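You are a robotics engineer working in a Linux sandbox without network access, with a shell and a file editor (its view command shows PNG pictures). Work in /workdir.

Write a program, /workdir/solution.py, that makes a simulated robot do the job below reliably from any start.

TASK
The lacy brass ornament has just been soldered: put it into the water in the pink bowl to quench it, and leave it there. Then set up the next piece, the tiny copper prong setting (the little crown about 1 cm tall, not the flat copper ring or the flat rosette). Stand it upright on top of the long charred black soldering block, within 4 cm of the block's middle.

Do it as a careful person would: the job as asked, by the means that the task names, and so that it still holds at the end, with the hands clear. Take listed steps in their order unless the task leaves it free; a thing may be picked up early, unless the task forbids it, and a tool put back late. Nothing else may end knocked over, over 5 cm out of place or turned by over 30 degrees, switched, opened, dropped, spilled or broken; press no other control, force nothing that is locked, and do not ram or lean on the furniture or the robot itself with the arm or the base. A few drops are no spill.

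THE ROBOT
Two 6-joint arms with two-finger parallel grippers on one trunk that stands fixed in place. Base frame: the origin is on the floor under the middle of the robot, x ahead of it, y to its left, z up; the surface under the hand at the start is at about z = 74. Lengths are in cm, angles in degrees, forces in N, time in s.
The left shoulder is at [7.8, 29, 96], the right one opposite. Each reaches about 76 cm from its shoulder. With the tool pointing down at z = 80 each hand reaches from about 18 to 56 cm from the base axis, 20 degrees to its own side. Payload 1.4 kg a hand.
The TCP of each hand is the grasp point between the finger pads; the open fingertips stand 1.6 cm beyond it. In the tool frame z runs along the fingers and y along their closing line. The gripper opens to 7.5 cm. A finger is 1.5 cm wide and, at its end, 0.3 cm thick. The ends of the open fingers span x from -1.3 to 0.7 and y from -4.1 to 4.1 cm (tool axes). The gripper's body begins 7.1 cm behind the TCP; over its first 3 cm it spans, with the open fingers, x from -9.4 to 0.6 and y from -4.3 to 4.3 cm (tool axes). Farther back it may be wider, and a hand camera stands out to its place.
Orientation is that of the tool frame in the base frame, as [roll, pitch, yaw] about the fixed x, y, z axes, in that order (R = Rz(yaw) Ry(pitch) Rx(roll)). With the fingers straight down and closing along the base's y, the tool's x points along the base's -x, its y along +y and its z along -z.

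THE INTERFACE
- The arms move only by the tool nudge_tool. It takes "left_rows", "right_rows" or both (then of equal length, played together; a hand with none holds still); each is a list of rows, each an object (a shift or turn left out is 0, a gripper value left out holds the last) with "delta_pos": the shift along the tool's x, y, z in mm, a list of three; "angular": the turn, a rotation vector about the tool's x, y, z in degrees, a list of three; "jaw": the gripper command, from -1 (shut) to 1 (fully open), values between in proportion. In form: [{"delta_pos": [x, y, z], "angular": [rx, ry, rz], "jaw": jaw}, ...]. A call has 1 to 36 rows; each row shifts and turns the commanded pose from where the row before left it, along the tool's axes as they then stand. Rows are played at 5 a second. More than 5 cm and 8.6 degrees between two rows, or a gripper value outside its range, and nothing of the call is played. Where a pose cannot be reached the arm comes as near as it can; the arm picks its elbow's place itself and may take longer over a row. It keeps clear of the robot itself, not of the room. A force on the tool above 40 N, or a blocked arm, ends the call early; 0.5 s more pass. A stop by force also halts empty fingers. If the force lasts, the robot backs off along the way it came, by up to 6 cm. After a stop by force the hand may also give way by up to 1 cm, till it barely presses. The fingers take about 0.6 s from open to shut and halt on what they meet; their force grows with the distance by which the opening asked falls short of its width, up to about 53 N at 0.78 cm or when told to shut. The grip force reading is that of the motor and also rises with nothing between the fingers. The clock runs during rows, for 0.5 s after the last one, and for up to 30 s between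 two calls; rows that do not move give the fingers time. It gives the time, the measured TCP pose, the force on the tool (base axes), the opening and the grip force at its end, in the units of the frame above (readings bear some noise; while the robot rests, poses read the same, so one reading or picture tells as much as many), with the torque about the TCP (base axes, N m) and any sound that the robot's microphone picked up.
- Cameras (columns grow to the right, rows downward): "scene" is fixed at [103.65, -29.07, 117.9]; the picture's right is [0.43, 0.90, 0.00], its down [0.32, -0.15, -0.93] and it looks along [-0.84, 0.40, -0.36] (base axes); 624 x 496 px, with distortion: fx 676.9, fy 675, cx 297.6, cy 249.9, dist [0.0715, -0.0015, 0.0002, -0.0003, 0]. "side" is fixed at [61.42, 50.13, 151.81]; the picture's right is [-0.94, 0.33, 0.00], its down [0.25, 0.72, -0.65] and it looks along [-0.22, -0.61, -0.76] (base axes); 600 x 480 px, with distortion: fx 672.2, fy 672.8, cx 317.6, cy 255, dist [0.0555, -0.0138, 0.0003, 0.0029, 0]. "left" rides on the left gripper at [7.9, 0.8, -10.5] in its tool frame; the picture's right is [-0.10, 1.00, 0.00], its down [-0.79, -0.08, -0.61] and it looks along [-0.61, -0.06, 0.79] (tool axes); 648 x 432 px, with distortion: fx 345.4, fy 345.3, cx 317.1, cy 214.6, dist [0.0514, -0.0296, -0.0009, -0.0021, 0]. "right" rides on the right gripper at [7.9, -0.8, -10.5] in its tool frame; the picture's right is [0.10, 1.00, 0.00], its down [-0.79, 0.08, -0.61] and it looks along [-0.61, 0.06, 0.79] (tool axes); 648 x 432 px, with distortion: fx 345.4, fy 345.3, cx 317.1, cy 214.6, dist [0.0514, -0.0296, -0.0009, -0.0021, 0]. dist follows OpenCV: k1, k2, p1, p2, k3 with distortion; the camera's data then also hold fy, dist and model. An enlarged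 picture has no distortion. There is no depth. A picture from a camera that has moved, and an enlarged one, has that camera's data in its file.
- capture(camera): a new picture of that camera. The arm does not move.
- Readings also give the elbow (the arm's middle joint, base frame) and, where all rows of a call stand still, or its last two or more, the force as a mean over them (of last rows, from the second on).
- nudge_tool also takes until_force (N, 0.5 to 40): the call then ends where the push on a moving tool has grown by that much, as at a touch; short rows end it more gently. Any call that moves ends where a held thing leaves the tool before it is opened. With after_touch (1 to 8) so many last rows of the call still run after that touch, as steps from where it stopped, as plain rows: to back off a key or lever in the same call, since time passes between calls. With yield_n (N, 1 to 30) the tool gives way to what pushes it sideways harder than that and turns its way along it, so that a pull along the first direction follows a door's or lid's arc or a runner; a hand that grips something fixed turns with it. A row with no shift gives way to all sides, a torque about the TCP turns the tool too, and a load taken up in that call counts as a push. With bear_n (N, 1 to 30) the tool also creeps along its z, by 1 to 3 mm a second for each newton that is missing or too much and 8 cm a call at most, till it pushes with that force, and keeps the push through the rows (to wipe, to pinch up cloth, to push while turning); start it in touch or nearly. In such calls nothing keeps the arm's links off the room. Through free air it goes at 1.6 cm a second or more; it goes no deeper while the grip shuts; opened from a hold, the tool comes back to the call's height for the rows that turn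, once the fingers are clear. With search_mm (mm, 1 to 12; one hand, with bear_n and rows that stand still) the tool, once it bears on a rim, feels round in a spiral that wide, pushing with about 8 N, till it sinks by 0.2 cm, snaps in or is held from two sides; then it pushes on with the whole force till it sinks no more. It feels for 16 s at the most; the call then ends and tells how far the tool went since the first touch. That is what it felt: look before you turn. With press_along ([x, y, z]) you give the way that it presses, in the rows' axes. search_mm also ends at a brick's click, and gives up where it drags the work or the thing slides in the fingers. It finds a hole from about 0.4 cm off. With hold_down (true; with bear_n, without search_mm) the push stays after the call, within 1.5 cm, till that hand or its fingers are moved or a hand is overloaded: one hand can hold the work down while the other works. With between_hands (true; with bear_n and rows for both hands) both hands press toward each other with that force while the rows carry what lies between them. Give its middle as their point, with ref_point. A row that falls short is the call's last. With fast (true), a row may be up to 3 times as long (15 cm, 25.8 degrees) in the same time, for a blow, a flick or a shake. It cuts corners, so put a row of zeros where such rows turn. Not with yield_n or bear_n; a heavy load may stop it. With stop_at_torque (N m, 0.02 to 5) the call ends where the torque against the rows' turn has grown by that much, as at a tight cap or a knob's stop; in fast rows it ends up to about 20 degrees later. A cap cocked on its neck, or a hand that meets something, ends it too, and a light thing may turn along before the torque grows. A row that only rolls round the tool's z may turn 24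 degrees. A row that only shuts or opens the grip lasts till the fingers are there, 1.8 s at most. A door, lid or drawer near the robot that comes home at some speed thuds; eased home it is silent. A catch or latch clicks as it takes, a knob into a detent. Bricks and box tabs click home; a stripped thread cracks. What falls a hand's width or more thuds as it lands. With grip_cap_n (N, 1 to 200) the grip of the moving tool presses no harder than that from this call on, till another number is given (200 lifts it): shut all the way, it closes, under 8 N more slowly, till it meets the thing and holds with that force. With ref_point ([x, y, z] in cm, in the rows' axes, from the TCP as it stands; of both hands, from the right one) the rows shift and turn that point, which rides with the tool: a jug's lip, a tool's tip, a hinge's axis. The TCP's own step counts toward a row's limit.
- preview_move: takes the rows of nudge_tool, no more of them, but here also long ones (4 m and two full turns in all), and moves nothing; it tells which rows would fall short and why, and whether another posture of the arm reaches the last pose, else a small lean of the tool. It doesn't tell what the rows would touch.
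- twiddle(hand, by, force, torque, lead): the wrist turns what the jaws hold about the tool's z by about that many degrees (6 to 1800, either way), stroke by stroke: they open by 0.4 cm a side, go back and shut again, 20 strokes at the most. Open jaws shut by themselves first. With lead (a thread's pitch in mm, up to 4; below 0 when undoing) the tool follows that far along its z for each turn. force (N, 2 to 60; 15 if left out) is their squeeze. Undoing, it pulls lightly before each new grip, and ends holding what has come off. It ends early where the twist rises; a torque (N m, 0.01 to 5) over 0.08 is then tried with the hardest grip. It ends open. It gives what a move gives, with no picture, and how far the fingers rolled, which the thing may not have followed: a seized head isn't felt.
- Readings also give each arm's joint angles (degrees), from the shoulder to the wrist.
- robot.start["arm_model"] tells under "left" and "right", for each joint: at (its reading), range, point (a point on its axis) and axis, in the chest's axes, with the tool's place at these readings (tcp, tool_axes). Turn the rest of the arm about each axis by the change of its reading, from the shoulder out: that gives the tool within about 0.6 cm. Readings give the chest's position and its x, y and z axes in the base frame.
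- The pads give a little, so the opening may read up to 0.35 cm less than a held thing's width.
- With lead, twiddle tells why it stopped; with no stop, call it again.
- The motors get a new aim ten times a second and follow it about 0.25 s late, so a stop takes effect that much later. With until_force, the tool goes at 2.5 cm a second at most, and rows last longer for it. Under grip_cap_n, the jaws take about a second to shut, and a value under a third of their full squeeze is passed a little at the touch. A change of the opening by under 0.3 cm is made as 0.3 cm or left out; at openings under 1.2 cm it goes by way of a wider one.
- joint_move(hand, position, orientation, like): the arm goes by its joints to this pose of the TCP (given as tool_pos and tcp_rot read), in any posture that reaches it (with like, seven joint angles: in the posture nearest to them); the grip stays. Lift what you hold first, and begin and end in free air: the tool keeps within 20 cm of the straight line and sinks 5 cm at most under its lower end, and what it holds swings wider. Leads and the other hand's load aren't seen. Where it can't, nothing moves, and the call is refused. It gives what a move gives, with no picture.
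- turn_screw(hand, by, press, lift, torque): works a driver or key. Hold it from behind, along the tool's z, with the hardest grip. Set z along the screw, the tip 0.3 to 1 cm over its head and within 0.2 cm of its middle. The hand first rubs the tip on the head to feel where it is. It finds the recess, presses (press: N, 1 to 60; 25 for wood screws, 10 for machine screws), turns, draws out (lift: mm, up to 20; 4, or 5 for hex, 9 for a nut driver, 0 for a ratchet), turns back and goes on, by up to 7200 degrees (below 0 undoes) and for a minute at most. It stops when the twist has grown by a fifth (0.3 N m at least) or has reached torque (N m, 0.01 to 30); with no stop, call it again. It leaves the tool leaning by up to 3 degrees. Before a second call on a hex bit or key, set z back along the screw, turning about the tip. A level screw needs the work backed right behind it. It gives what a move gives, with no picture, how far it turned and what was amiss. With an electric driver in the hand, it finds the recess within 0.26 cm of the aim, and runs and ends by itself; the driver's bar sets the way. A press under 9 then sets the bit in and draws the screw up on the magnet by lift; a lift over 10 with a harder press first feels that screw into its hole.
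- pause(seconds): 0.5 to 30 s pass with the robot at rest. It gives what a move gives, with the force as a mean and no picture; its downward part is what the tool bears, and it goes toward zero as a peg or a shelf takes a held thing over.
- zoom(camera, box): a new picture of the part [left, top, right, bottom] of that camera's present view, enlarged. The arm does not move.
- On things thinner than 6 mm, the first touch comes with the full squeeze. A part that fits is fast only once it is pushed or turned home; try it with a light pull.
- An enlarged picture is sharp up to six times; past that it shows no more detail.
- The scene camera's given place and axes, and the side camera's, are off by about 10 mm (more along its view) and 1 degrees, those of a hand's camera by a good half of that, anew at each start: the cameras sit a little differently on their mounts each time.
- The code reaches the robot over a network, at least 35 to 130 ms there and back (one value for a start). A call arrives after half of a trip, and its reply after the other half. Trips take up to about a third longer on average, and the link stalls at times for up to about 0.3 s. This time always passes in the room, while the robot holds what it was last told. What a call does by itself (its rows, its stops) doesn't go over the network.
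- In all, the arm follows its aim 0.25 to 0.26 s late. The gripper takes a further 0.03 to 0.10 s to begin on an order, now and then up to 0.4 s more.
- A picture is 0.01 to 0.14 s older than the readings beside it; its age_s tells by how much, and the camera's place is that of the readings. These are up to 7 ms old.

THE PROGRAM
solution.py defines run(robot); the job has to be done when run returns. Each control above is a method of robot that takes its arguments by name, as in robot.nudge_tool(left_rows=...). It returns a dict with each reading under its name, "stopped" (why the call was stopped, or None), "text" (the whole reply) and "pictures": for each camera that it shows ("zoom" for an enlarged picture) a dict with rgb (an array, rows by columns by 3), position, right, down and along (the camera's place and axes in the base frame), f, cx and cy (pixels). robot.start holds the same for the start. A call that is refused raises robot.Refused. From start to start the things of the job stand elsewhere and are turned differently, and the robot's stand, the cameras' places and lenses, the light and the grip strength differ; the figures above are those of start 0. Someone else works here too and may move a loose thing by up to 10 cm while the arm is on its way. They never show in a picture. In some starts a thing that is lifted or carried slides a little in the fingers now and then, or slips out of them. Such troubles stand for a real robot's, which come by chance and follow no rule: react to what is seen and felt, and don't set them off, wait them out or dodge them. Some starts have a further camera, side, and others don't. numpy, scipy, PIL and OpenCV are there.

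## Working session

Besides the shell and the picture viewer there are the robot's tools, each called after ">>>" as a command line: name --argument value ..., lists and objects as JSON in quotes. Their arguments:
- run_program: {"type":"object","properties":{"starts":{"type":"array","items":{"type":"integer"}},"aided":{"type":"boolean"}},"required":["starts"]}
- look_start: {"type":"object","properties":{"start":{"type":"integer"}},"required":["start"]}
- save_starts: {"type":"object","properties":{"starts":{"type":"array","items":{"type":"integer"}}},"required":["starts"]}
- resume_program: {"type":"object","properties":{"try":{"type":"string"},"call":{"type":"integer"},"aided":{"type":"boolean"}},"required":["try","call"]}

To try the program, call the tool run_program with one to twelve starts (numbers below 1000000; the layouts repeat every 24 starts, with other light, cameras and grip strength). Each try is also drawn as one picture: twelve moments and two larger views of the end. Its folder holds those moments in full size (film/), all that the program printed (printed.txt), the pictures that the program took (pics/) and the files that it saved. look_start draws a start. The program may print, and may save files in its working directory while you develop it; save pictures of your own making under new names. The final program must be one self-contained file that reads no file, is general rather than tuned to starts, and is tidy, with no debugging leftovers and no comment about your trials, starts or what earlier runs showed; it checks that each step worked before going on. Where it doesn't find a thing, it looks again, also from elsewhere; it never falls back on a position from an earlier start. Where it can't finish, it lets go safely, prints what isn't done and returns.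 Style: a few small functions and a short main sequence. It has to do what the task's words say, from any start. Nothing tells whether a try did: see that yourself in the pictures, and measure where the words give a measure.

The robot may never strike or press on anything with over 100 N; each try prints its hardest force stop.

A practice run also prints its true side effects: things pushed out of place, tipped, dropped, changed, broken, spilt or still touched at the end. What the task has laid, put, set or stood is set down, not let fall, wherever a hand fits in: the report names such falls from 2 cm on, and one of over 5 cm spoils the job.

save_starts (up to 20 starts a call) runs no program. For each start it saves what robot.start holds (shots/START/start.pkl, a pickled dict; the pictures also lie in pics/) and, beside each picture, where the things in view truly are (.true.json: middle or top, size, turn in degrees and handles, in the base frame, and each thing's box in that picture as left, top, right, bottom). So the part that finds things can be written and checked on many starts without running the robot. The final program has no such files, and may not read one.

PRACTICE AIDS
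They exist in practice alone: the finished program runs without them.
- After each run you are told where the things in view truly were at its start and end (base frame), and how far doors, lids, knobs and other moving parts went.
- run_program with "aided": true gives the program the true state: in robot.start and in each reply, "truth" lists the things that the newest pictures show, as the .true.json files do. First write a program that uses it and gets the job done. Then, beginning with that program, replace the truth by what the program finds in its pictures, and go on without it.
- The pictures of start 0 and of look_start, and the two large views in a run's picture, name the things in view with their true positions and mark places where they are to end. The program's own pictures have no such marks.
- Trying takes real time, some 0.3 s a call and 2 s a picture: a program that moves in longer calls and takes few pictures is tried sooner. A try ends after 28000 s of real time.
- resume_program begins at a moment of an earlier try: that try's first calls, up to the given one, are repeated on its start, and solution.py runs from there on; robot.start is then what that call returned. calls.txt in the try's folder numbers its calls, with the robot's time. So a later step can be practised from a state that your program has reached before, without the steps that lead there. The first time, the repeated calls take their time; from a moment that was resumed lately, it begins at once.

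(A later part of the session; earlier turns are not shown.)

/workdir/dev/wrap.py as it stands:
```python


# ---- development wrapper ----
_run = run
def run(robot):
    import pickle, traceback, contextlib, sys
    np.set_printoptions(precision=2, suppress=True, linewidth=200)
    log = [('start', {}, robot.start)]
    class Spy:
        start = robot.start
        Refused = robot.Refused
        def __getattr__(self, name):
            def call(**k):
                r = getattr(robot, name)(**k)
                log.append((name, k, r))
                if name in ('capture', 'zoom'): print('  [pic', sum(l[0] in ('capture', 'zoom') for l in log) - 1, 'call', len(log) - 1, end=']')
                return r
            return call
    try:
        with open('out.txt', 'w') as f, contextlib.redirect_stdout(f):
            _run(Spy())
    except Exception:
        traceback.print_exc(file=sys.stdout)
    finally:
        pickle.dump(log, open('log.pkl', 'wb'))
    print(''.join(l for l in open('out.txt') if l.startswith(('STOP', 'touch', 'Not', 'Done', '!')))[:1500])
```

```bash
cd /workdir; cat dev/build.sh; cat dev/o.sh; cat dev/exp.py; wc dev/main.py; sed -n 1,420p dev/main.py
```

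```text
#!/bin/bash
cd /workdir
if [ "$1" = final ]; then grep -v '# DBG' dev/main.py > solution.py
elif [ -n "$1" ]; then (cat dev/main.py; sed "s/@MODE@/$1/" dev/${2:-exp}.py; cat dev/wrap.py) > solution.py
else cat dev/main.py dev/wrap.py > solution.py; fi
python3 -c "import ast;ast.parse(open('solution.py').read())" && wc -l solution.py
#!/bin/bash
# compact view of a run's log
sed -E 's/array\(//g; s/\]\)/]/g; s/ +/ /g; s/\[ /[/g; s/ \]/]/g; s/ call [0-9]+//g' /workdir/runs/$1/out.txt | grep -vE '^ ?(\[pic [0-9]+\])? ?go . \[[-0-9. ]+ 9[0-9]\.\]' | cut -c1-${2:-170}


# ---- practice experiment: drop things once to exercise the recovery ----
MODE = "@MODE@"
_carry, _dropped = carry, {}
def carry(hand, at, level, scene):
    kind = hand.held
    rng = np.random.default_rng(int(hand.robot.start["left_tool_pos"][0] * 1000))
    if kind.name not in _dropped:
        _dropped[kind.name] = 1
        ax = hand.tool().axes
        if kind.name == "crown":
            frac = rng.uniform(0, 0.6)
            p = hand.pad() + frac * (np.r_[at[:2], hand.pad()[2]] - hand.pad())
            hand.go(p, turn(ax[:, 1] * np.radians(-rng.uniform(15, 35))) @ ax)
        else:
            frac = rng.uniform(0.12, 0.5)
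            p = hand.pad() + frac * (np.r_[at[:2], hand.pad()[2]] - hand.pad())
            hand.go(p)
        print("! drop at", hand.pad(), frac)
        hand.open(hand.opening + 2)
        raise Mishap("dropped on purpose")
    _carry(hand, at, level, scene)
if MODE == "crown":
    def quench(hand): return True
if MODE == "ornament":
    def set_up(hand): return True
  809  5029 39490 dev/main.py
"""Quench the brass ornament in the pink bowl, then stand the copper crown on the soldering block.

Lengths are in cm and angles in degrees. Each hand works by its own camera, which is first
calibrated on the fingertips and on the grain of the bench.
"""
import contextlib
import itertools
from collections import namedtuple

import cv2
import numpy as np
from scipy.ndimage import map_coordinates
from scipy.optimize import least_squares, minimize
from scipy.spatial.transform import Rotation

UP = np.array([0.0, 0.0, 1.0])
BENCH = 74.0
BENCH_MIDDLE = np.array([48.0, 0.0, BENCH])
BLOCK_LENGTH, BLOCK_WIDTH, BLOCK_TOP = 35.0, 6.0, BENCH + 3.4
BOWL_RADIUS, BOWL_RIM, BOWL_FLOOR = 7.65, BENCH + 5.6, BENCH + 0.3
BEAD_RADIUS, BEAD_HEIGHT = 2.35, 1.6
BEADS = BEAD_RADIUS * np.array([[np.cos(a), np.sin(a), 0] for a in np.radians(np.arange(0, 360, 15))])
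CROWN_HEIGHT = 0.9
# Sections of a finger from its end: tool z, tool x of its back, thickness. Its front is at x = 0.7.
FINGER = np.array([[1.6, -0.3, 0.25], [1.0, -0.85, 0.34], [0, -1.7, 0.53], [-1, -2.35, 0.73],
                   [-4, -4.4, 1.95], [-5.5, -10, 2.7], [-6.5, -10, 2.7]])
PALM = np.array(list(itertools.product((0.9, -9.4), (-6.6, 6.6), (-6.3, -8))))
CAMERA = np.array(list(itertools.product((6.8, 10.2), (-2.5, 2.5), (-9.8, -13))))
PAD = np.array([0.05, 0, 1.15])  # the middle of the fingertips' pads in the tool frame
WRIST = np.array([-4.3, 0, -16.65])
SHOULDER, UPPER_ARM, FOREARM, WRIST_LINK = 2.0, 26.4, 25.2, 7.4
FULL_OPENING = 7.5
TILTS, EASY_TILT = range(-25, 46, 5), 10
CLEAR = BOWL_RIM + 3.5  # the height at which empty fingers pass over the work
# Poses of the left hand, as x, y, z, yaw and tilt.
PARK = (28, 34, 97, 0, 0)
LOOKOUTS = [(28, 16, 97, 0, 0), (28, 4, 97, 0, 0), (38, 3, 96, -15, 20), (38, 17, 96, 0, 14), (34, 10, 96, 0, 5)]
FURTHER_LOOKOUTS = [(46, 20, 92, 0, 25), (46, 6, 92, -15, 25), (30, -4, 93, -20, 0), (30, 26, 93, 0, 0)]
ROUNDS = 10

Pose = namedtuple("Pose", "at axes")
Scene = namedtuple("Scene", "bowl block views")
Kind = namedtuple("Kind", "name spot fit half opening force widths bulge flip hang press carry")


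class Mishap(Exception):
    """Something was not as expected, so that the step must begin anew."""


# ---------------------------------------------------------------- geometry and pictures

def turn(vector):
    return Rotation.from_rotvec(vector).as_matrix()


def euler(order, angles):
    return Rotation.from_euler(order, angles, degrees=True).as_matrix()


def bearing(vector):
    return np.degrees(np.arctan2(vector[1], vector[0]))


def finger(side, opening, sections=FINGER):
    """Corners of one finger's sections in the tool frame."""
    return np.array([[x, side * (opening / 2 + y), z]
                     for z, back, thick in sections for x in (0.7, back) for y in (0, thick)])


def plane(centre, half, scale):
    """A level square of points around centre, scale of them to the cm."""
    x, y = np.mgrid[-half:half:1 / scale, -half:half:1 / scale]
    return centre + np.dstack([x, y, 0 * x])


def blur(image, sigma):
    return cv2.GaussianBlur(np.float32(image), (0, 0), sigma)


def detail(image, sigma):
    return blur(image, sigma) - blur(image, 2 * sigma)


def edges(image, sigma, soft):
    """The gradient, saturating so that faint edges count nearly as much as strong ones."""
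    slope = np.dstack(np.gradient(blur(image, sigma)))
    return slope / (np.linalg.norm(slope, axis=2, keepdims=True) + soft)


def correlate(image, kernel):
    return cv2.filter2D(np.float32(image), -1, np.float32(kernel), borderType=cv2.BORDER_CONSTANT)


def disc(size):
    return cv2.getStructuringElement(cv2.MORPH_ELLIPSE, (size, size))


def peak(image):
    return np.unravel_index(image.argmax(), image.shape)


def peaks(score, points, least, most, spacing=21):
    """The points at the highest local maxima of score."""
    tops = (score == cv2.dilate(score, disc(spacing))) & (score > least)
    return points[tops][np.argsort(-score[tops])[:most]]


def refine(cost, steps, rounds):
    """Minimise cost from zero; gives the best arguments and the cost there."""
    simplex = np.vstack([np.zeros(len(steps)), np.diag(steps)])
    best = minimize(cost, simplex[0], method="Nelder-Mead", options=dict(initial_simplex=simplex, maxfev=rounds))
    return best.x, best.fun


class Camera:
    """A lens at a pose whose axes are the picture's right, its down and the line of sight."""

    def __init__(self, lens, pose):
        self.at, self.axes = pose
        self.focal = np.array([lens["f"], lens.get("fy", lens["f"])])
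        self.middle = np.array([lens["cx"], lens["cy"]])
        self.dist = np.array(lens.get("dist", np.zeros(5)), float)

    def project(self, points):
        local = (points - self.at) @ self.axes
        x, y = (np.clip(local[..., i] / np.maximum(local[..., 2], 1e-3), -1.5, 1.5) for i in (0, 1))
        k1, k2, p1, p2, k3 = self.dist
        r = x * x + y * y
        gain = 1 + r * (k1 + r * (k2 + r * k3)) + 2 * p1 * y + 2 * p2 * x
        return np.stack([x * gain + p2 * r, y * gain + p1 * r], -1) * self.focal + self.middle

    def at_height(self, points, z):
        """Where the lines of sight through points cross the height z."""
        return self.at + (points - self.at) * (z - self.at[2]) / (points[..., 2:] - self.at[2])


class View(Camera):
    """A hand camera's picture as white-balanced log colours, with the gripper masked out."""

    def __init__(self, picture, tool, mount, opening):
        super().__init__(picture, Pose(tool.at + tool.axes @ mount.at, tool.axes @ mount.axes))
        hidden = np.zeros(picture["rgb"].shape[:2], np.uint8)
        for part in [PALM] + [finger(s, opening, cut) for s in (-1, 1) for cut in (FINGER[:4], FINGER[3:])]:
            cv2.fillConvexPoly(hidden, cv2.convexHull(np.int32(Camera(picture, mount).project(part))), 1)
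        self.free = 1 - cv2.dilate(hidden, disc(7))
        self.colour = np.log(blur(picture["rgb"], 0.7) + 12)
        self.colour -= np.median(self.colour, (0, 1))

    def sample(self, points):
        """Red, green and blue at a grid of points, and a mask of those in sight."""
        pixels = np.float32(self.project(points))
        colour, free = (cv2.remap(image, pixels, None, cv2.INTER_LINEAR) for image in (self.colour, self.free))
        return (*cv2.split(colour), cv2.erode(free, disc(5)))


def face_on(view, at, half, scale):
    """A camera in the view's place that looks straight at a point, and what its pixels show of the plane there."""
    distance, size = np.linalg.norm(at - view.at), int(2 * half * scale)
    ahead = (at - view.at) / distance
    right = np.cross(view.axes[:, 1], ahead) / np.linalg.norm(np.cross(view.axes[:, 1], ahead))
    axes = np.c_[right, np.cross(ahead, right), ahead]
    row, column = (np.mgrid[:size, :size] - size / 2) / scale
    eye = Camera(dict(f=scale * distance, cx=size / 2, cy=size / 2), (view.at, axes))
    return eye, at + np.dstack([column, row]) @ axes[:, :2].T


# ---------------------------------------------------------------- calibration

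def fit_mount(pictures, mount, opening):
    """Correct the camera's pose in the tool frame by where the dark fingertips show in the pictures."""
    zoom, reach = 3, 50
    brightest = np.log(np.max([p["rgb"] for p in pictures], axis=(0, 3)) + 10.0)
    slopes = edges(cv2.resize(brightest, None, fx=zoom, fy=zoom, interpolation=cv2.INTER_CUBIC), 2, 0.02)
    fingers = [finger(side, opening, FINGER[:4]) for side in (-1, 1)]
    tips = np.array([corners[:2].mean(0) for corners in fingers])

    def moved(x):
        return Pose(mount.at + x[:3], mount.axes @ turn(x[3:]))

    def find_tip(outline):
        tip, anchor = outline[:2].mean(0), np.array([40, 6]) * zoom
        shape = np.zeros((40 * zoom, 80 * zoom), np.uint8)
        cv2.fillConvexPoly(shape, cv2.convexHull(np.int32((outline - tip + anchor) * 16)), 1, cv2.LINE_8, 4)
        pattern = -np.dstack(np.gradient(blur(shape, 1.5))) * np.linspace(2, 0.3, len(shape))[:, None, None]
        left, top = corner = np.int32(tip - anchor) - reach * zoom
        window = slopes[top:top + (2 * reach + 40) * zoom, left:left + (2 * reach + 80) * zoom]
        return peak(cv2.matchTemplate(window, np.float32(pattern), cv2.TM_CCORR))[::-1] + corner + anchor

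    x = np.zeros(6)
    for _ in range(2):
        seen = np.array([(find_tip(Camera(pictures[0], moved(x)).project(f) * zoom + 1) - 1) / zoom for f in fingers])
        x = least_squares(lambda x: np.r_[(Camera(pictures[0], moved(x)).project(tips) - seen).ravel(),
                                          x[:3], x[3:] * 50], x).x
    return moved(x)


def match_views(views):
    """Pairs of views that show the same speck, with the two rays to it in their cameras' axes."""
    points, found, pairs, rays = plane(BENCH_MIDDLE, 32, 12), [], [], []
    for view in views:
        _, green, _, free = view.sample(points)
        grain = np.uint8(np.clip(128 + 150 * (green - blur(green, 15)), 0, 255))
        keys, codes = cv2.SIFT_create(contrastThreshold=0.01).detectAndCompute(grain, cv2.erode(free, disc(5)))
        found.append((np.array([points[0, 0] + [k.pt[1] / 12, k.pt[0] / 12, 0] for k in keys]), codes))
    for a, b in itertools.combinations([i for i, (specks, _) in enumerate(found) if len(specks) > 1], 2):
        for best, second in cv2.BFMatcher().knnMatch(found[a][1], found[b][1], k=2):
            here, there = found[a][0][best.queryIdx], found[b][0][best.trainIdx]
            if best.distance < 0.7 * second.distance and np.linalg.norm(here - there) < 5:
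                pairs.append((a, b))
                rays.append([(here - views[a].at) @ views[a].axes, (there - views[b].at) @ views[b].axes])
    if len(pairs) < 60:
        raise Mishap("too little of the bench shows to calibrate the camera")
    return np.array(pairs), rays / np.linalg.norm(rays, axis=2, keepdims=True)


def adjust(tools, frames, mount, pairs, rays):
    """Make matched rays meet, most of them on the bench.

    Gives the turn by which the tool truly leans off its readings (in the arm's own frames),
    the tool's corrected poses, and the points in which the rays meet.
    """
    places, axes = (np.array(part) for part in zip(*tools))
    spread = np.r_[[0.05] * 3, np.tile(np.repeat([0.01, 0.25], 3), len(tools))]

    def corrected(x):
        own = x[3:].reshape(-1, 6)
        return places + own[:, 3:], turn(frames @ x[:3] + own[:, :3]) @ axes

    def meet(x):
        at, rotation = corrected(x)
        eyes = (at + rotation @ mount.at)[pairs]
        one, other = np.einsum("nkij,nkj->kni", (rotation @ mount.axes)[pairs], rays)
        base, normal = eyes[:, 1] - eyes[:, 0], np.cross(one, other)
        miss = 2 * (normal * base).sum(1) / np.linalg.norm(np.cross(base, one + other), axis=1)
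        parallax = np.linalg.norm(normal, axis=1)
        depth = (np.cross(base, other) * normal).sum(1) / parallax ** 2
        return eyes[:, 0] + depth[:, None] * one, miss, parallax

    def off_level(z):
        return z - np.where(z < (BENCH + BLOCK_TOP) / 2, BENCH, BLOCK_TOP)

    def solve(x, level):
        def errors(x, tolerance):
            points, miss, parallax = meet(x)
            e = np.r_[miss, (off_level(points[:, 2]) * parallax / 30)[level]] / tolerance
            return np.r_[np.sign(e) * np.sqrt(np.log1p(e * e)), 2 * x / spread]
        for tolerance in (0.012, 0.003):
            x = least_squares(errors, x, args=(tolerance,), x_scale=spread, ftol=1e-4).x
        points, miss, parallax = meet(x)
        return x, points, (abs(miss) < 0.003) & (parallax > 0.12)

    x, points, sound = solve(0 * spread, [])
    slopes = np.mgrid[-0.15:0.151:0.01, -0.15:0.151:0.01, -2:2:0.2].reshape(3, -1).T
    spots = np.c_[(points - BENCH_MIDDLE)[:, :2], np.ones(len(points))]
    x, points, sound = solve(x, max((sound & (abs(off_level(points[:, 2] - spots @ s)) < 0.3) for s in slopes), key=np.sum))
    x, points, sound = solve(x, sound & (abs(off_level(points[:, 2])) < 0.4))
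    return x[:3], [Pose(*pose) for pose in zip(*corrected(x))], points[sound]


# ---------------------------------------------------------------- finding things

def large_pink(red, green, blue, least):
    """Mask of the pink patches of more than least pixels."""
    _, labels, sizes, _ = cv2.connectedComponentsWithStats(np.uint8((red - green > 0.4) & (blue > green)))
    return np.uint8((labels > 0) & (sizes[labels, cv2.CC_STAT_AREA] > least))


def find_bowl(view):
    """Score and centre of the bowl's rim, a bright circle along the outline of the pink."""
    points = plane(np.r_[BENCH_MIDDLE[:2], BOWL_RIM], 32, 6)
    red, green, blue, free = view.sample(points)
    pink, outline = large_pink(red, green, blue, 90), np.zeros_like(free)
    if pink.any():
        cv2.polylines(outline, [cv2.convexHull(cv2.findNonZero(pink))], True, 1, 3)
    rim = (np.clip(detail(red, 1.2) / 0.05, -1, 1) + outline) * pink * free
    found = []
    for size in np.arange(0.88, 1.14, 0.02):
        band = np.exp(-((np.hypot(*np.mgrid[-59:60, -59:60]) / 6 - size * BOWL_RADIUS) / 0.18) ** 2)
        score = correlate(rim, band / band.sum())
        found.append((score.max(), view.at + (points[peak(score)] - view.at) / size))
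    return max(found, key=lambda circle: circle[0])


def lace_in_water(view, bowl):
    """The densest fine detail that shows through the bowl's water."""
    points = plane(np.r_[bowl[:2], BOWL_FLOOR + 1], 8, 8)
    red, green, _, free = view.sample(points)
    through_mouth = np.linalg.norm(view.at_height(points, bowl[2]) - bowl, axis=2) < BOWL_RADIUS - 0.8
    on_floor = np.linalg.norm((points - bowl)[..., :2], axis=2) < BOWL_RADIUS - 2
    water = cv2.erode(free * (through_mouth & on_floor & (red - green < 0.3)), disc(7))
    return blur(np.minimum(abs(detail(green, 1)) / 0.03, 1) * water, 10).max()


def find_block(views, cloud):
    """The block's top face: a long rectangle of edges that holds the specks at its height."""
    raised = cloud[abs(cloud[:, 2] - BLOCK_TOP) < 1]
    if len(raised) < 20:
        return None
    points = plane(np.median(raised, 0), 32, 5)
    specks = np.histogram2d(*(raised - points[0, 0])[:, :2].T, bins=len(points), range=[[0, 64]] * 2)[0] / len(raised)
    lines, seen = 0, 0
    for view in views:
        _, green, _, free = view.sample(points)
        lines, seen = lines + free * (edges(green, 1, 0.02) @ [1, 1j]) ** 2, seen + free
    x, y = np.mgrid[-95:96, -95:96] / 5
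    found = []
    for angle in np.radians(np.arange(0, 180, 1.5)):
        local = (x + 1j * y) * np.exp(-1j * angle)
        along, across = abs(local.real) - BLOCK_LENGTH / 2, abs(local.imag) - BLOCK_WIDTH / 2
        sides, ends = np.exp(-(across / 0.3) ** 2) * (along < 0), np.exp(-(along / 0.6) ** 2) * (across < 0)
        crosswise = (lines * np.exp(-2j * angle)).real / np.maximum(seen, 1)
        score = correlate(crosswise, 0.4 * ends / ends.sum() - sides / sides.sum())
        score += 0.5 * correlate(specks, (along < 0) & (across < 0))
        found.append((score.max(), Pose(points[peak(score)], turn(angle * UP))))
    score, block = max(found, key=lambda rectangle: rectangle[0])
    print('   block', score, block.at, bearing(block.axes[:, 0]))  # DBG
    return block if score > 0.6 else None


def is_brass(red, green, blue):
    return (green - blue > 0.15) & (red - green < 0.5 * (green - blue))


def spot_ornament(view):
    """Places with much fine brassy detail."""
    points = plane(np.r_[BENCH_MIDDLE[:2], BLOCK_TOP], 32, 8)
    red, green, blue, free = view.sample(points)
    lace = np.minimum(abs(detail(green, 1)) / 0.06, 1) * is_brass(red, green, blue) * free
    return peaks(blur(lace, 12), points, 0.15, 3)


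def find_ellipse(dots):
    """The ornament-sized ellipse through the most dots: its centre, half axes and the first one's angle."""
    random, found = np.random.default_rng(0), []
    for _ in range(1500):
        centre, sizes, angle = cv2.fitEllipse(np.float32(100 * random.permutation(dots)[:5]))
        centre, radii, angle = np.array(centre) / 100, np.array(sizes) / 200, np.radians(angle)
        if 0.7 < radii[1] / BEAD_RADIUS < 1.4 and radii[0] > 0.15 * radii[1]:
            unit = (dots - centre) @ turn(angle * UP)[:2, :2] / radii
            off = ((unit ** 2).sum(1) - 1) / (2 * np.linalg.norm(unit / radii, axis=1))
            found.append((np.exp(-(off / 0.07) ** 2).sum(), centre, radii, angle))
    return max(found, key=lambda ellipse: ellipse[0])[1:] if found else None


def fit_ornament(view, guess):
    """The ornament's pose from its circle of silver beads: at its cage's centre, x toward its leaves."""
    eye, points = face_on(view, guess.at, 6, 20)
    red, green, blue, free = view.sample(points)
    silver, brass = detail(1.5 * blue - 0.8 * green, 1.5) * free, is_brass(red, green, blue) * free
    dots = (peaks(silver * (blur(brass, 6) > 0.1), points, 0.02, 32, 5) - guess.at) @ eye.axes[:, :2]
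    ellipse = len(dots) > 12 and find_ellipse(dots)
    if not ellipse:
        return None
    middle, (minor, major), angle = ellipse
    centre = view.at + (guess.at + eye.axes[:, :2] @ middle - view.at) * BEAD_RADIUS / major

    def read(image, at, axes):
        return map_coordinates(image, eye.project(at + BEADS @ axes.T)[:, ::-1].T, order=1)

    def settle(sign, phase):
        axes = eye.axes @ Rotation.from_euler("zyz", [phase, sign * np.arccos(minor / major), angle]).as_matrix()
        x, cost = refine(lambda x: -read(silver, centre + x[:3], axes @ turn(x[3:])).mean(), [0.1] * 3 + [0.05] * 3, 500)
        return cost, centre + x[:3], axes @ turn(x[3:])

    def cage(normal):
        corners = np.vstack([centre + 1.1 * BEADS @ axes.T - depth * normal for depth in (0, BEAD_HEIGHT)])
        return cv2.fillConvexPoly(np.zeros_like(brass), cv2.convexHull(np.int32(eye.project(corners))), 1)

    pitch = 2 * np.pi / len(BEADS)
    fits = [settle(sign, phase) for sign in (-1, 1) for phase in np.arange(4) * pitch / 4]
    _, centre, axes = min(fits, key=lambda fit: fit[0])
    contrast = read(silver, centre, axes) - read(silver, centre, axes @ turn(pitch / 2 * UP))
    print('   beads', contrast.mean().round(2))  # DBG
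    if contrast.mean() < 0.12:
        return None
    normal = max(axes[:, 2], -axes[:, 2], key=lambda normal: (cage(normal) * (brass - 0.4)).sum())
    rays = points[brass > cage(normal)] - view.at
    centre = centre - BEAD_HEIGHT / 2 * normal
    leaves = view.at - centre + rays * ((centre - view.at) @ normal / (rays @ normal))[:, None]
    across = np.cross(normal, leaves[np.linalg.norm(leaves, axis=1) < 4.5].sum(0) + 1e-6)
    across /= np.linalg.norm(across)
    return Pose(centre, np.c_[np.cross(across, normal), across, normal])


def spot_crown(view):
    """Small, lone reddish spots away from the bowl's pink."""
    points = plane(BENCH_MIDDLE + UP * CROWN_HEIGHT / 2, 32, 8)
    red, green, blue, free = view.sample(points)
    bowl = cv2.dilate(large_pink(red, green, blue, 150), disc(9))
    redness = blur(np.clip(red - green, -0.1, 0.6) * free * (1 - bowl), 3)
    return peaks(redness - cv2.dilate(redness, disc(33) - np.pad(disc(29), 2)), points, 0.04, 3)


def crown_model():
    """Points of the crown's basket about its centre, their redness and yellowness, and points of its prongs."""
    x, y, z = points = np.mgrid[-0.59:0.6:0.02, -0.59:0.6:0.02, -0.33:0.58:0.02].reshape(3, -1)
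    out, along = np.maximum(abs(x), abs(y)) - 0.485, np.minimum(abs(x), abs(y)) - 0.485
    posts = np.hypot(out - 0.01, along - 0.01) < 0.05
    wires = posts | (np.hypot(out, abs(z) - 0.27) < 0.045) & (along < 0)
    basket = (wires | (abs(out) < 0.016) & (abs(z) < 0.27)) & (z < 0.34)
    return points.T[basket], np.where(wires[basket, None], [0.3, 0.35], [0.72, -0.15]), points.T[posts & (z > 0.34)]


BASKET, BASKET_TINTS, PRONGS = crown_model()


def fit_crown(view, guess):
    """The crown's pose, z toward its prongs, by matching drawings of it, standing and lying, to the picture."""
    eye, points = face_on(view, guess.at, 2.2, 30)
    size, margin = len(points), 36
    red, green, blue, _ = view.sample(points)
    tints = blur(np.dstack([red - green, 2 * (green - blue)]), 0.6)
    tints = np.clip(tints - np.median(tints, (0, 1)), -0.4, 0.8)
    tints[..., 1] -= blur(tints[..., 1], 8)

    def paint(body, colours):
        far_first = np.argsort(-body @ eye.axes[:, 2])
        u, v = np.clip(np.int32(eye.project(body[far_first]) + 0.5), 0, size - 1).T
        image = np.zeros((size, size, 2))
        image[v, u] = np.broadcast_to(colours, (len(body), 2))[far_first]
```

```bash
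cd /workdir; sed -n 420,810p dev/main.py; cat dev/wrap.py
```

```text
        image[v, u] = np.broadcast_to(colours, (len(body), 2))[far_first]
        return blur(image, 1)

    def draw(at, axes):
        image = paint(at + BASKET @ axes.T, BASKET_TINTS)
        image[..., 1] -= blur(image[..., 1], 8)
        return image

    def match(tip):
        trials = []
        for yaw, depth in itertools.product(range(0, 90 + tip, 15), (1, 0.85)):
            drawing = draw(view.at + depth * (guess.at - view.at), euler("yz", [tip, yaw]))
            score = cv2.matchTemplate(tints, drawing[margin:-margin, margin:-margin], cv2.TM_CCOEFF_NORMED)
            trials.append((score.max(), peak(score), yaw, depth))
        _, (top, left), yaw, depth = max(trials)
        ray = depth * (points[top - margin + size // 2, left - margin + size // 2] - view.at)
        window = np.s_[top:top + size - 2 * margin, left:left + size - 2 * margin]

        def pose(x):
            shift = np.c_[eye.axes[:, :2], ray] @ x[:3].clip(-0.2, 0.2)
            return Pose(view.at + ray + shift, euler("yz", [tip, yaw + x[3]]))

        x, cost = refine(lambda x: -cv2.matchTemplate(tints[window], draw(*pose(x))[window], cv2.TM_CCOEFF_NORMED)[0, 0],
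                         [0.04, 0.04, 0.05, 7], 120)
        return -cost, pose(x)

    def prongs(axes):
        outside = np.clip(1 - 3 * paint(at + BASKET @ axes.T, 1), 0, 1)
        return (paint(at + PRONGS @ axes.T, 1) * outside * (tints - 0.07)).sum() + axes[:, 2] @ guess.axes[:, 2]

    fits = match(0), match(90)
    score, (at, axes) = max(fits, key=lambda fit: fit[0] + 0.025 * abs(fit[1].axes[:, 2] @ guess.axes[:, 2]))
    print('   crown', np.array([f[0] for f in fits]), np.array([prongs(axes), prongs(axes * [-1, 1, -1])]).round())  # DBG
    axes = max(axes, axes * [-1, 1, -1], key=prongs)
    return Pose(at + 0.11 * axes[:, 2], axes) if score > 0.78 else None


# ---------------------------------------------------------------- the hands

def posture(yaw, tilt):
    """Tool axes with the fingers pointing down, tilted toward the direction yaw."""
    return euler("yz", [-tilt, yaw]) @ np.diag([-1.0, 1.0, -1.0])


class Hand:
    """One arm with its gripper and camera. The places it is sent to are those of PAD."""

    def __init__(self, robot, side):
        self.robot, self.side = robot, side
        self.base = robot.start["chest position"] + np.r_[robot.start["arm_model"][side]["point"][0][:2], 0]
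        self.lean, self.held = np.zeros(3), None
        self.read(robot.start)
        self.lens = robot.start["pictures"][side]
        to_tool = self.reading.axes.T
        axes = Rotation.from_matrix(to_tool @ np.c_[self.lens["right"], self.lens["down"], self.lens["along"]])
        self.mount = self.given_mount = Pose(to_tool @ (self.lens["position"] - self.reading.at), axes.as_matrix())

    def read(self, reply):
        self.reading = Pose(np.array(reply[self.side + "_tool_pos"]), euler("xyz", reply[self.side + "_tcp_rot"]))
        self.opening = reply[self.side + "_gripper_width"]

    def frame(self):
        """Axes of the vertical plane in which the arm lies."""
        return euler("z", bearing(self.reading.at + self.reading.axes @ WRIST - self.base))

    def tool(self):
        return Pose(self.reading.at, turn(self.frame() @ self.lean) @ self.reading.axes)

    def pad(self):
        return self.reading.at + self.tool().axes @ PAD

    def reaches(self, at, axes):
        """Whether the arm's length and its wrist's pitch and roll allow this pose, with some to spare."""
        wrist = at + axes @ (WRIST - PAD) - self.base
        frame = euler("z", bearing(wrist))
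        (out, _, up), local = wrist @ frame, frame.T @ turn(-frame @ self.lean) @ axes
        pitch = np.arctan2(local[0, 2], -local[2, 2])
        out, up = out - SHOULDER - WRIST_LINK * np.sin(pitch), up + WRIST_LINK * np.cos(pitch)
        span = np.hypot(out, up)
        if not 15 < span < UPPER_ARM + FOREARM - 0.9:
            return False
        slope = np.arctan2(up, out) - np.arccos((span ** 2 + FOREARM ** 2 - UPPER_ARM ** 2) / (2 * span * FOREARM))
        return np.degrees(slope - pitch) < 8 and local[1, 1] > -0.3

    def play(self, rows, **options):
        reply = self.robot.nudge_tool(**{self.side + "_rows": rows}, **options)
        self.read(reply)
        if reply["stopped"]: print("STOP", reply["stopped"])  # DBG
        stop = reply["stopped"] or ""
        if self.held and (self.opening < 0.4 or "left the tool" in stop):
            lost, self.held = self.held, None
            raise Mishap(f"the {lost.name} slipped out of the fingers")
        if stop and "left the tool" not in stop:
            raise Mishap(f"the arm was {stop}")

    def move(self, shift, twist=np.zeros(3), pace=3.0):
        """Shift and turn the tool's aim, by vectors in the base frame."""
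        count = int(np.ceil(max(1, np.linalg.norm(shift) / pace, np.degrees(np.linalg.norm(twist)) / (2 * pace))))
        start = self.reading.axes
        rows = [dict(delta_pos=(10 * shift / count @ turn(twist * i / count) @ start).tolist(),
                     angular=np.degrees(twist / count @ start).tolist()) for i in range(count)]
        for first in range(0, count, 36):
            self.play(rows[first:first + 36])

    def go(self, at, axes=None, slack=0.5):
        """Move to a pose, and make up for what the soft joints fall short."""
        axes = self.tool().axes if axes is None else axes
        for gain in (1, 0.8, 0.7, 0.6, 0.6):
            twist = Rotation.from_matrix(axes @ self.tool().axes.T).as_rotvec()
            if np.linalg.norm(at - self.pad()) < slack and np.linalg.norm(twist) < 0.04:
                break
            self.move(gain * (at - axes @ PAD - self.reading.at), gain * twist, pace=1.5 if self.held else 3.0)
        print("   go", self.side[0], at, "err", self.pad() - at, gain)  # DBG

    def lower(self, at):
        """Step down toward at until there, or until the tool no longer follows because it touches."""
        heights, follows = [self.pad()[2]], True
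        while heights[-1] > at[2] + 0.1 and len(heights) < 40:
            error = at - self.pad()
            self.move(np.r_[0.4 * follows * error[:2], max(error[2], -0.4)])
            heights.append(self.pad()[2])
            follows = heights[-2] - heights[-1] > 0.15
            under_way = len(heights) > (6 if heights[0] - heights[-1] > 0.5 else 11)
            if under_way and heights[-5] - heights[-1] < 0.35 and heights[-1] > at[2] + 0.4:
                self.move(1.2 * UP)
                break
        print("   lower", np.array(heights), "err", self.pad() - at)  # DBG

    def rise(self, z):
        if self.pad()[2] < z - 0.5:
            self.go(np.r_[self.pad()[:2], z])

    def open(self, opening):
        self.held = None
        self.play([dict(jaw=min(opening / FULL_OPENING, 1) * 2 - 1)] + [{}] * 3)

    def let_go(self):
        """Lower what is held until it rests, open the fingers and lift them clear."""
        if self.held:
            with contextlib.suppress(Mishap):
                self.lower(np.r_[self.pad()[:2], BENCH - 1])
        if self.held: self.look_at(self.pad(), self.held.half)  # DBG
        self.open(self.opening + 1.8)
        self.rise(CLEAR)

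    def grip(self, kind):
        self.play([dict(jaw=-1)] + [{}] * 3, grip_cap_n=kind.force)
        self.play([{}] * 2)
        print("   grip", self.opening)  # DBG
        if not kind.widths[0] < self.opening < kind.widths[1]:
            raise Mishap(f"the fingers missed the {kind.name}")
        self.held = kind

    def visit(self, x, y, z, yaw, tilt):
        """Go to a high pose, given for the left hand and mirrored for the right."""
        mirror = np.sign(self.base[1])
        self.go(np.array([x, mirror * y, z]), posture(mirror * yaw, tilt), slack=1.5)

    def capture(self):
        return self.robot.capture(camera=self.side)["pictures"][self.side]

    def look(self):
        return View(self.capture(), self.tool(), self.mount, self.opening)

    def look_at(self, at, half):
        """An enlarged view of what lies within half of a place; None if that is out of the picture."""
        tool, size = self.tool(), np.array(self.lens["rgb"].shape[1::-1])
        camera = Camera(self.lens, Pose(tool.at + tool.axes @ self.mount.at, tool.axes @ self.mount.axes))
        pixel = camera.project(at)
        if (pixel < 0).any() or (pixel > size).any():
            return None
        reach = np.minimum(max(45, half * camera.focal[0] / np.linalg.norm(at - camera.at)) * size / size[1], size / 2)
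        middle = np.clip(pixel, reach, size - reach)
        box = np.r_[middle - reach, middle + reach].astype(int).tolist()
        return View(self.robot.zoom(camera=self.side, box=box)["pictures"]["zoom"], tool, self.mount, self.opening)


# ---------------------------------------------------------------- the job

ORNAMENT = Kind("ornament", spot_ornament, fit_ornament, half=6, opening=FULL_OPENING, force=15, widths=(3.8, 7),
                bulge=0.8, flip=180, hang=1.05, press=0, carry=BOWL_RIM + 2.2)
CROWN = Kind("crown", spot_crown, fit_crown, half=2.6, opening=3.2, force=12, widths=(0.55, 1.7),
             bulge=0, flip=360, hang=0.7, press=1.7, carry=BOWL_RIM + 1)


def survey(hand):
    """Calibrate the hand on pictures from several lookouts, and find the bowl and the block in them."""
    hand.rise(CLEAR)
    pictures, readings, frames = [], [], []
    for lookout in LOOKOUTS:
        hand.visit(*lookout)
        if not pictures:
            hand.open(FULL_OPENING)
        pictures.append(hand.capture())
        readings.append(hand.reading)
        frames.append(hand.frame())
    hand.mount = fit_mount(pictures, hand.given_mount, hand.opening)

    def views(tools):
        return [View(picture, tool, hand.mount, hand.opening) for picture, tool in zip(pictures, tools)]

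    hand.lean, tools, cloud = adjust(readings, np.array(frames), hand.mount, *match_views(views(readings)))
    seen = views(tools)
    score, bowl = max(map(find_bowl, seen), key=lambda found: found[0])
    print("survey", hand.side, hand.mount.at, np.degrees(hand.lean), len(cloud), "bowl", score, bowl)  # DBG
    return Scene(bowl if score > 0.6 else None, find_block(seen, cloud), seen)


def inspect(hand, kind, guess):
    view = hand.look_at(guess.at, kind.half)
    thing = view and kind.fit(view, guess)
    print("  seen", kind.name, "guess", guess.at, thing and (thing.at, thing.at - hand.pad(), round(bearing(thing.axes[:, 1]) - 90), thing.axes[:, 2]))  # DBG
    return thing


def search(hand, kind, expected=()):
    """Look for a thing from here, then from one lookout after another; expected places come first."""
    for lookout in [None] + LOOKOUTS + FURTHER_LOOKOUTS:
        if lookout:
            hand.visit(*lookout)
        for place in [*expected, *kind.spot(hand.look())]:
            thing = inspect(hand, kind, Pose(place, np.eye(3)))
            if thing:
                return thing
    raise Mishap(f"the {kind.name} is nowhere to be seen")


def crowding(at, axes, opening, scene):
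    """How far the gripper in this pose comes too near the bench, the bowl and the block."""
    sections = np.array([np.interp(np.arange(-1, 6.6, 0.75), -FINGER[:, 0], column) for column in FINGER.T]).T
    points = at + (np.vstack([finger(-1, opening, sections), finger(1, opening, sections), CAMERA]) - PAD) @ axes.T
    gaps = [points[:, 2] - BENCH]
    if scene.bowl is not None:
        inside, *outside = np.linalg.norm((np.vstack([at, points]) - scene.bowl)[:, :2], axis=1) - BOWL_RADIUS
        gaps.append(np.maximum(points[:, 2] - BOWL_RIM, np.sign(inside) * np.array(outside)))
    if scene.block:
        local = (points - scene.block.at) @ scene.block.axes
        gaps.append(np.c_[abs(local[:, :2]) - [BLOCK_LENGTH / 2, BLOCK_WIDTH / 2], local[:, 2]].max(1))
    wanted = np.minimum(1.2, 0.5 * (points[:, 2] - at[2]))
    return np.maximum(wanted - np.min(gaps, 0), 0).max()


def choose(hand, at, options, opening, scene):
    """Of options (cost, yaw, tilt), the cheapest yaw and tilt within reach that keep the gripper clear."""
    at = np.r_[at[:2], max(at[2], BENCH + 0.7)]

    def total(option):
        cost, yaw, tilt = option
        axes, aside = posture(yaw, tilt), abs((yaw - bearing(at - hand.base) + 180) % 360 - 180)
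        short = sum(not hand.reaches(np.r_[at[:2], z], axes) for z in (at[2], CLEAR))
        return cost + 0.05 * aside + 40 * crowding(at, axes, opening, scene) + 500 * short

    best = min(options, key=total)
    print("  choose", np.array(best), round(total(best), 1), "crowding", round(crowding(at, posture(*best[1:]), opening, scene), 2))  # DBG
    return best[1:]


def level_tilt(kind, thing, yaw, tilt):
    """The tilt at which a thing gripped with this yaw and tilt would stand as it should."""
    forward, _, up = thing.axes[:, 2] @ euler("z", yaw)
    return (tilt + np.degrees(np.arctan2(forward, up)) - EASY_TILT + kind.flip / 2) % kind.flip - kind.flip / 2 + EASY_TILT


def choose_grasp(hand, kind, thing, scene):
    """The yaw and tilt that take a thing by plain sides, and so that it can be set down as it should stand."""
    options = []
    for yaw, tilt in itertools.product(range(0, 360, 4), TILTS):
        x, y, z = abs(posture(yaw, tilt)[:, 1] @ thing.axes)
        level = level_tilt(kind, thing, yaw, tilt)
        askew, unlevel = 25 * (x if kind.bulge else min(x, y)) + 70 * z, abs(level - np.clip(level, TILTS[0], TILTS[-1]))
        options.append((askew + 0.4 * abs(tilt - EASY_TILT) + 0.7 * unlevel, yaw, tilt))
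    return choose(hand, thing.at + 0.25 * UP, options, kind.opening, scene)


def grip_point(kind, thing, axes):
    """Where the pads take a thing: a little above its centre, and midway between its sides."""
    return thing.at + 0.25 * UP + kind.bulge * (thing.axes[:, 0] @ axes[:, 1]) * axes[:, 1]


def close_in(hand, kind, thing, axes, height=None):
    """Hover over a thing, at first clear of all the work, and see that it is still there; gives its pose anew."""
    at = grip_point(kind, thing, axes)
    height = height or max(6, CLEAR - 1 - at[2])
    hand.go(at + height * UP - max(height - 3.5, 0) * axes[:, 2] * (1 - UP), axes, slack=0.15 + 0.1 * height)
    seen = inspect(hand, kind, thing)
    if np.linalg.norm(seen.at - thing.at) > 1.5 + 0.3 * height if seen else height > 2:
        raise Mishap(f"the {kind.name} has moved")
    return seen or thing


def pick(hand, kind, thing, scene):
    """Close in on a thing, watching it all the way, and lift it. Gives the tilt to set it down with."""
    yaw, tilt = choose_grasp(hand, kind, thing, scene)
    axes, drift = posture(yaw, tilt), np.zeros(3)
    hand.open(kind.opening)
    for height in (None, 3.5, 1.8):
        thing = close_in(hand, kind, thing, axes, height)
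    for slack in (0.42, 0.42, 0.6, 0.9):
        at = grip_point(kind, thing, axes) - drift
        hand.go(at + 1.8 * UP, slack=0.6)
        hand.lower(at - kind.press * UP)
        thing = inspect(hand, kind, thing) or thing
        miss = hand.pad() - grip_point(kind, thing, axes)
        if np.linalg.norm(miss) < slack:
            hand.grip(kind._replace(hang=kind.hang + kind.half / 2 * np.hypot(*thing.axes[:2, 2])))
            hand.rise(kind.carry + hand.held.hang)
            hand.look_at(hand.pad(), kind.half)  # DBG
            return level_tilt(kind, thing, yaw, tilt)
        drift = 0.7 * np.clip(hand.pad() - at, -1, 1) * (1 - UP)
    raise Mishap(f"the fingers do not get to the {kind.name}")


def carry(hand, at, level, scene):
    """Bring the held thing over a place, as level as the arm's reach allows."""
    options = [(abs(tilt - level), bearing(at - hand.base) + angle, tilt)
               for angle in range(-75, 76, 15) for tilt in [*TILTS, np.clip(level, TILTS[0], TILTS[-1])]]
    axes = posture(*choose(hand, at + hand.held.hang * UP, options, hand.opening + 1.8, scene))
    hand.go(np.r_[at[:2], hand.held.carry + hand.held.hang], axes)
    hand.look_at(hand.pad(), hand.held.half)  # DBG


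def set_down(hand, at):
    """Lower the held thing on to a place, and let go of it there."""
    hand.go(at + (hand.held.hang + 1.7) * UP, slack=0.4)
    hand.let_go()


def quench(hand):
    """One round of the first step: True if the ornament lies in the bowl, else an attempt to put it there."""
    scene = survey(hand)
    if scene.bowl is None:
        raise Mishap("the bowl is nowhere to be seen")
    print("  lace", np.array([lace_in_water(view, scene.bowl) for view in scene.views]))  # DBG
    if np.median([lace_in_water(view, scene.bowl) for view in scene.views]) > 0.36:
        return True
    ornament = search(hand, ORNAMENT)
    if np.linalg.norm(ornament.at - np.r_[scene.bowl[:2], BOWL_FLOOR]) < BOWL_RADIUS - 2:
        return True
    level = pick(hand, ORNAMENT, ornament, scene)
    for _ in range(4):
        at = np.r_[scene.bowl[:2], BOWL_FLOOR]
        carry(hand, at, level, scene)
        score, bowl = find_bowl(hand.look())
        print("  bowl", score, bowl)  # DBG
        if score > 0.55 and np.linalg.norm((bowl - at)[:2]) < 1.2:
            return set_down(hand, np.r_[bowl[:2], BOWL_FLOOR])
        scene = scene._replace(bowl=bowl if score > 0.25 else scene.bowl)
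    carry(hand, ornament.at, level, scene)
    raise Mishap("the bowl was not found under the hand")


def set_up(hand):
    """One round of the second step: True if the crown stands in place, else an attempt to stand it there."""
    scene = survey(hand)
    if not scene.block:
        raise Mishap("the block is nowhere to be seen")
    middle = scene.block.at + CROWN_HEIGHT / 2 * UP
    crown = search(hand, CROWN, [middle])
    crown = close_in(hand, CROWN, crown, posture(*choose_grasp(hand, CROWN, crown, scene)))
    if crown.axes[2, 2] > 0.9 and np.linalg.norm((crown.at - middle)[:2]) < 2.5 and abs(crown.at - middle)[2] < 1.7:
        return True
    carry(hand, scene.block.at, pick(hand, CROWN, crown, scene), scene)
    set_down(hand, scene.block.at)


def persist(hand, step):
    """Repeat a step until it is seen to be done; gives what stood in the way if it never is."""
    trouble = "it did not stay in place"
    for _ in range(ROUNDS):
        try:
            if step(hand):
                return None
        except (Mishap, hand.robot.Refused) as mishap:
            trouble = mishap
            print("!", mishap)  # DBG
            with contextlib.suppress(Mishap):
                hand.let_go()
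    return trouble


def run(robot):
    left, right = Hand(robot, "left"), Hand(robot, "right")
    left.visit(*PARK)
    for hand, step, job in ((right, quench, "quenching the ornament and setting up the crown"), (left, set_up, "setting up the crown")):
        trouble = persist(hand, step)
        hand.rise(CLEAR)
        hand.visit(*PARK)
        if trouble:
            return print(f"Not done: {job}, since {trouble}.")
    print("Done: the ornament lies in the water and the crown stands on the block.")


# ---- development wrapper ----
_run = run
def run(robot):
    import pickle, traceback, contextlib, sys
    np.set_printoptions(precision=2, suppress=True, linewidth=200)
    log = [('start', {}, robot.start)]
    class Spy:
        start = robot.start
        Refused = robot.Refused
        def __getattr__(self, name):
            def call(**k):
                r = getattr(robot, name)(**k)
                log.append((name, k, r))
                if name in ('capture', 'zoom'): print('  [pic', sum(l[0] in ('capture', 'zoom') for l in log) - 1, 'call', len(log) - 1, end=']')
                return r
            return call
    try:
        with open('out.txt', 'w') as f, contextlib.redirect_stdout(f):
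            _run(Spy())
    except Exception:
        traceback.print_exc(file=sys.stdout)
    finally:
        pickle.dump(log, open('log.pkl', 'wb'))
    print(''.join(l for l in open('out.txt') if l.startswith(('STOP', 'touch', 'Not', 'Done', '!')))[:1500])
```

```bash
cd /workdir; dev/build.sh
```

```text
835 solution.py
```

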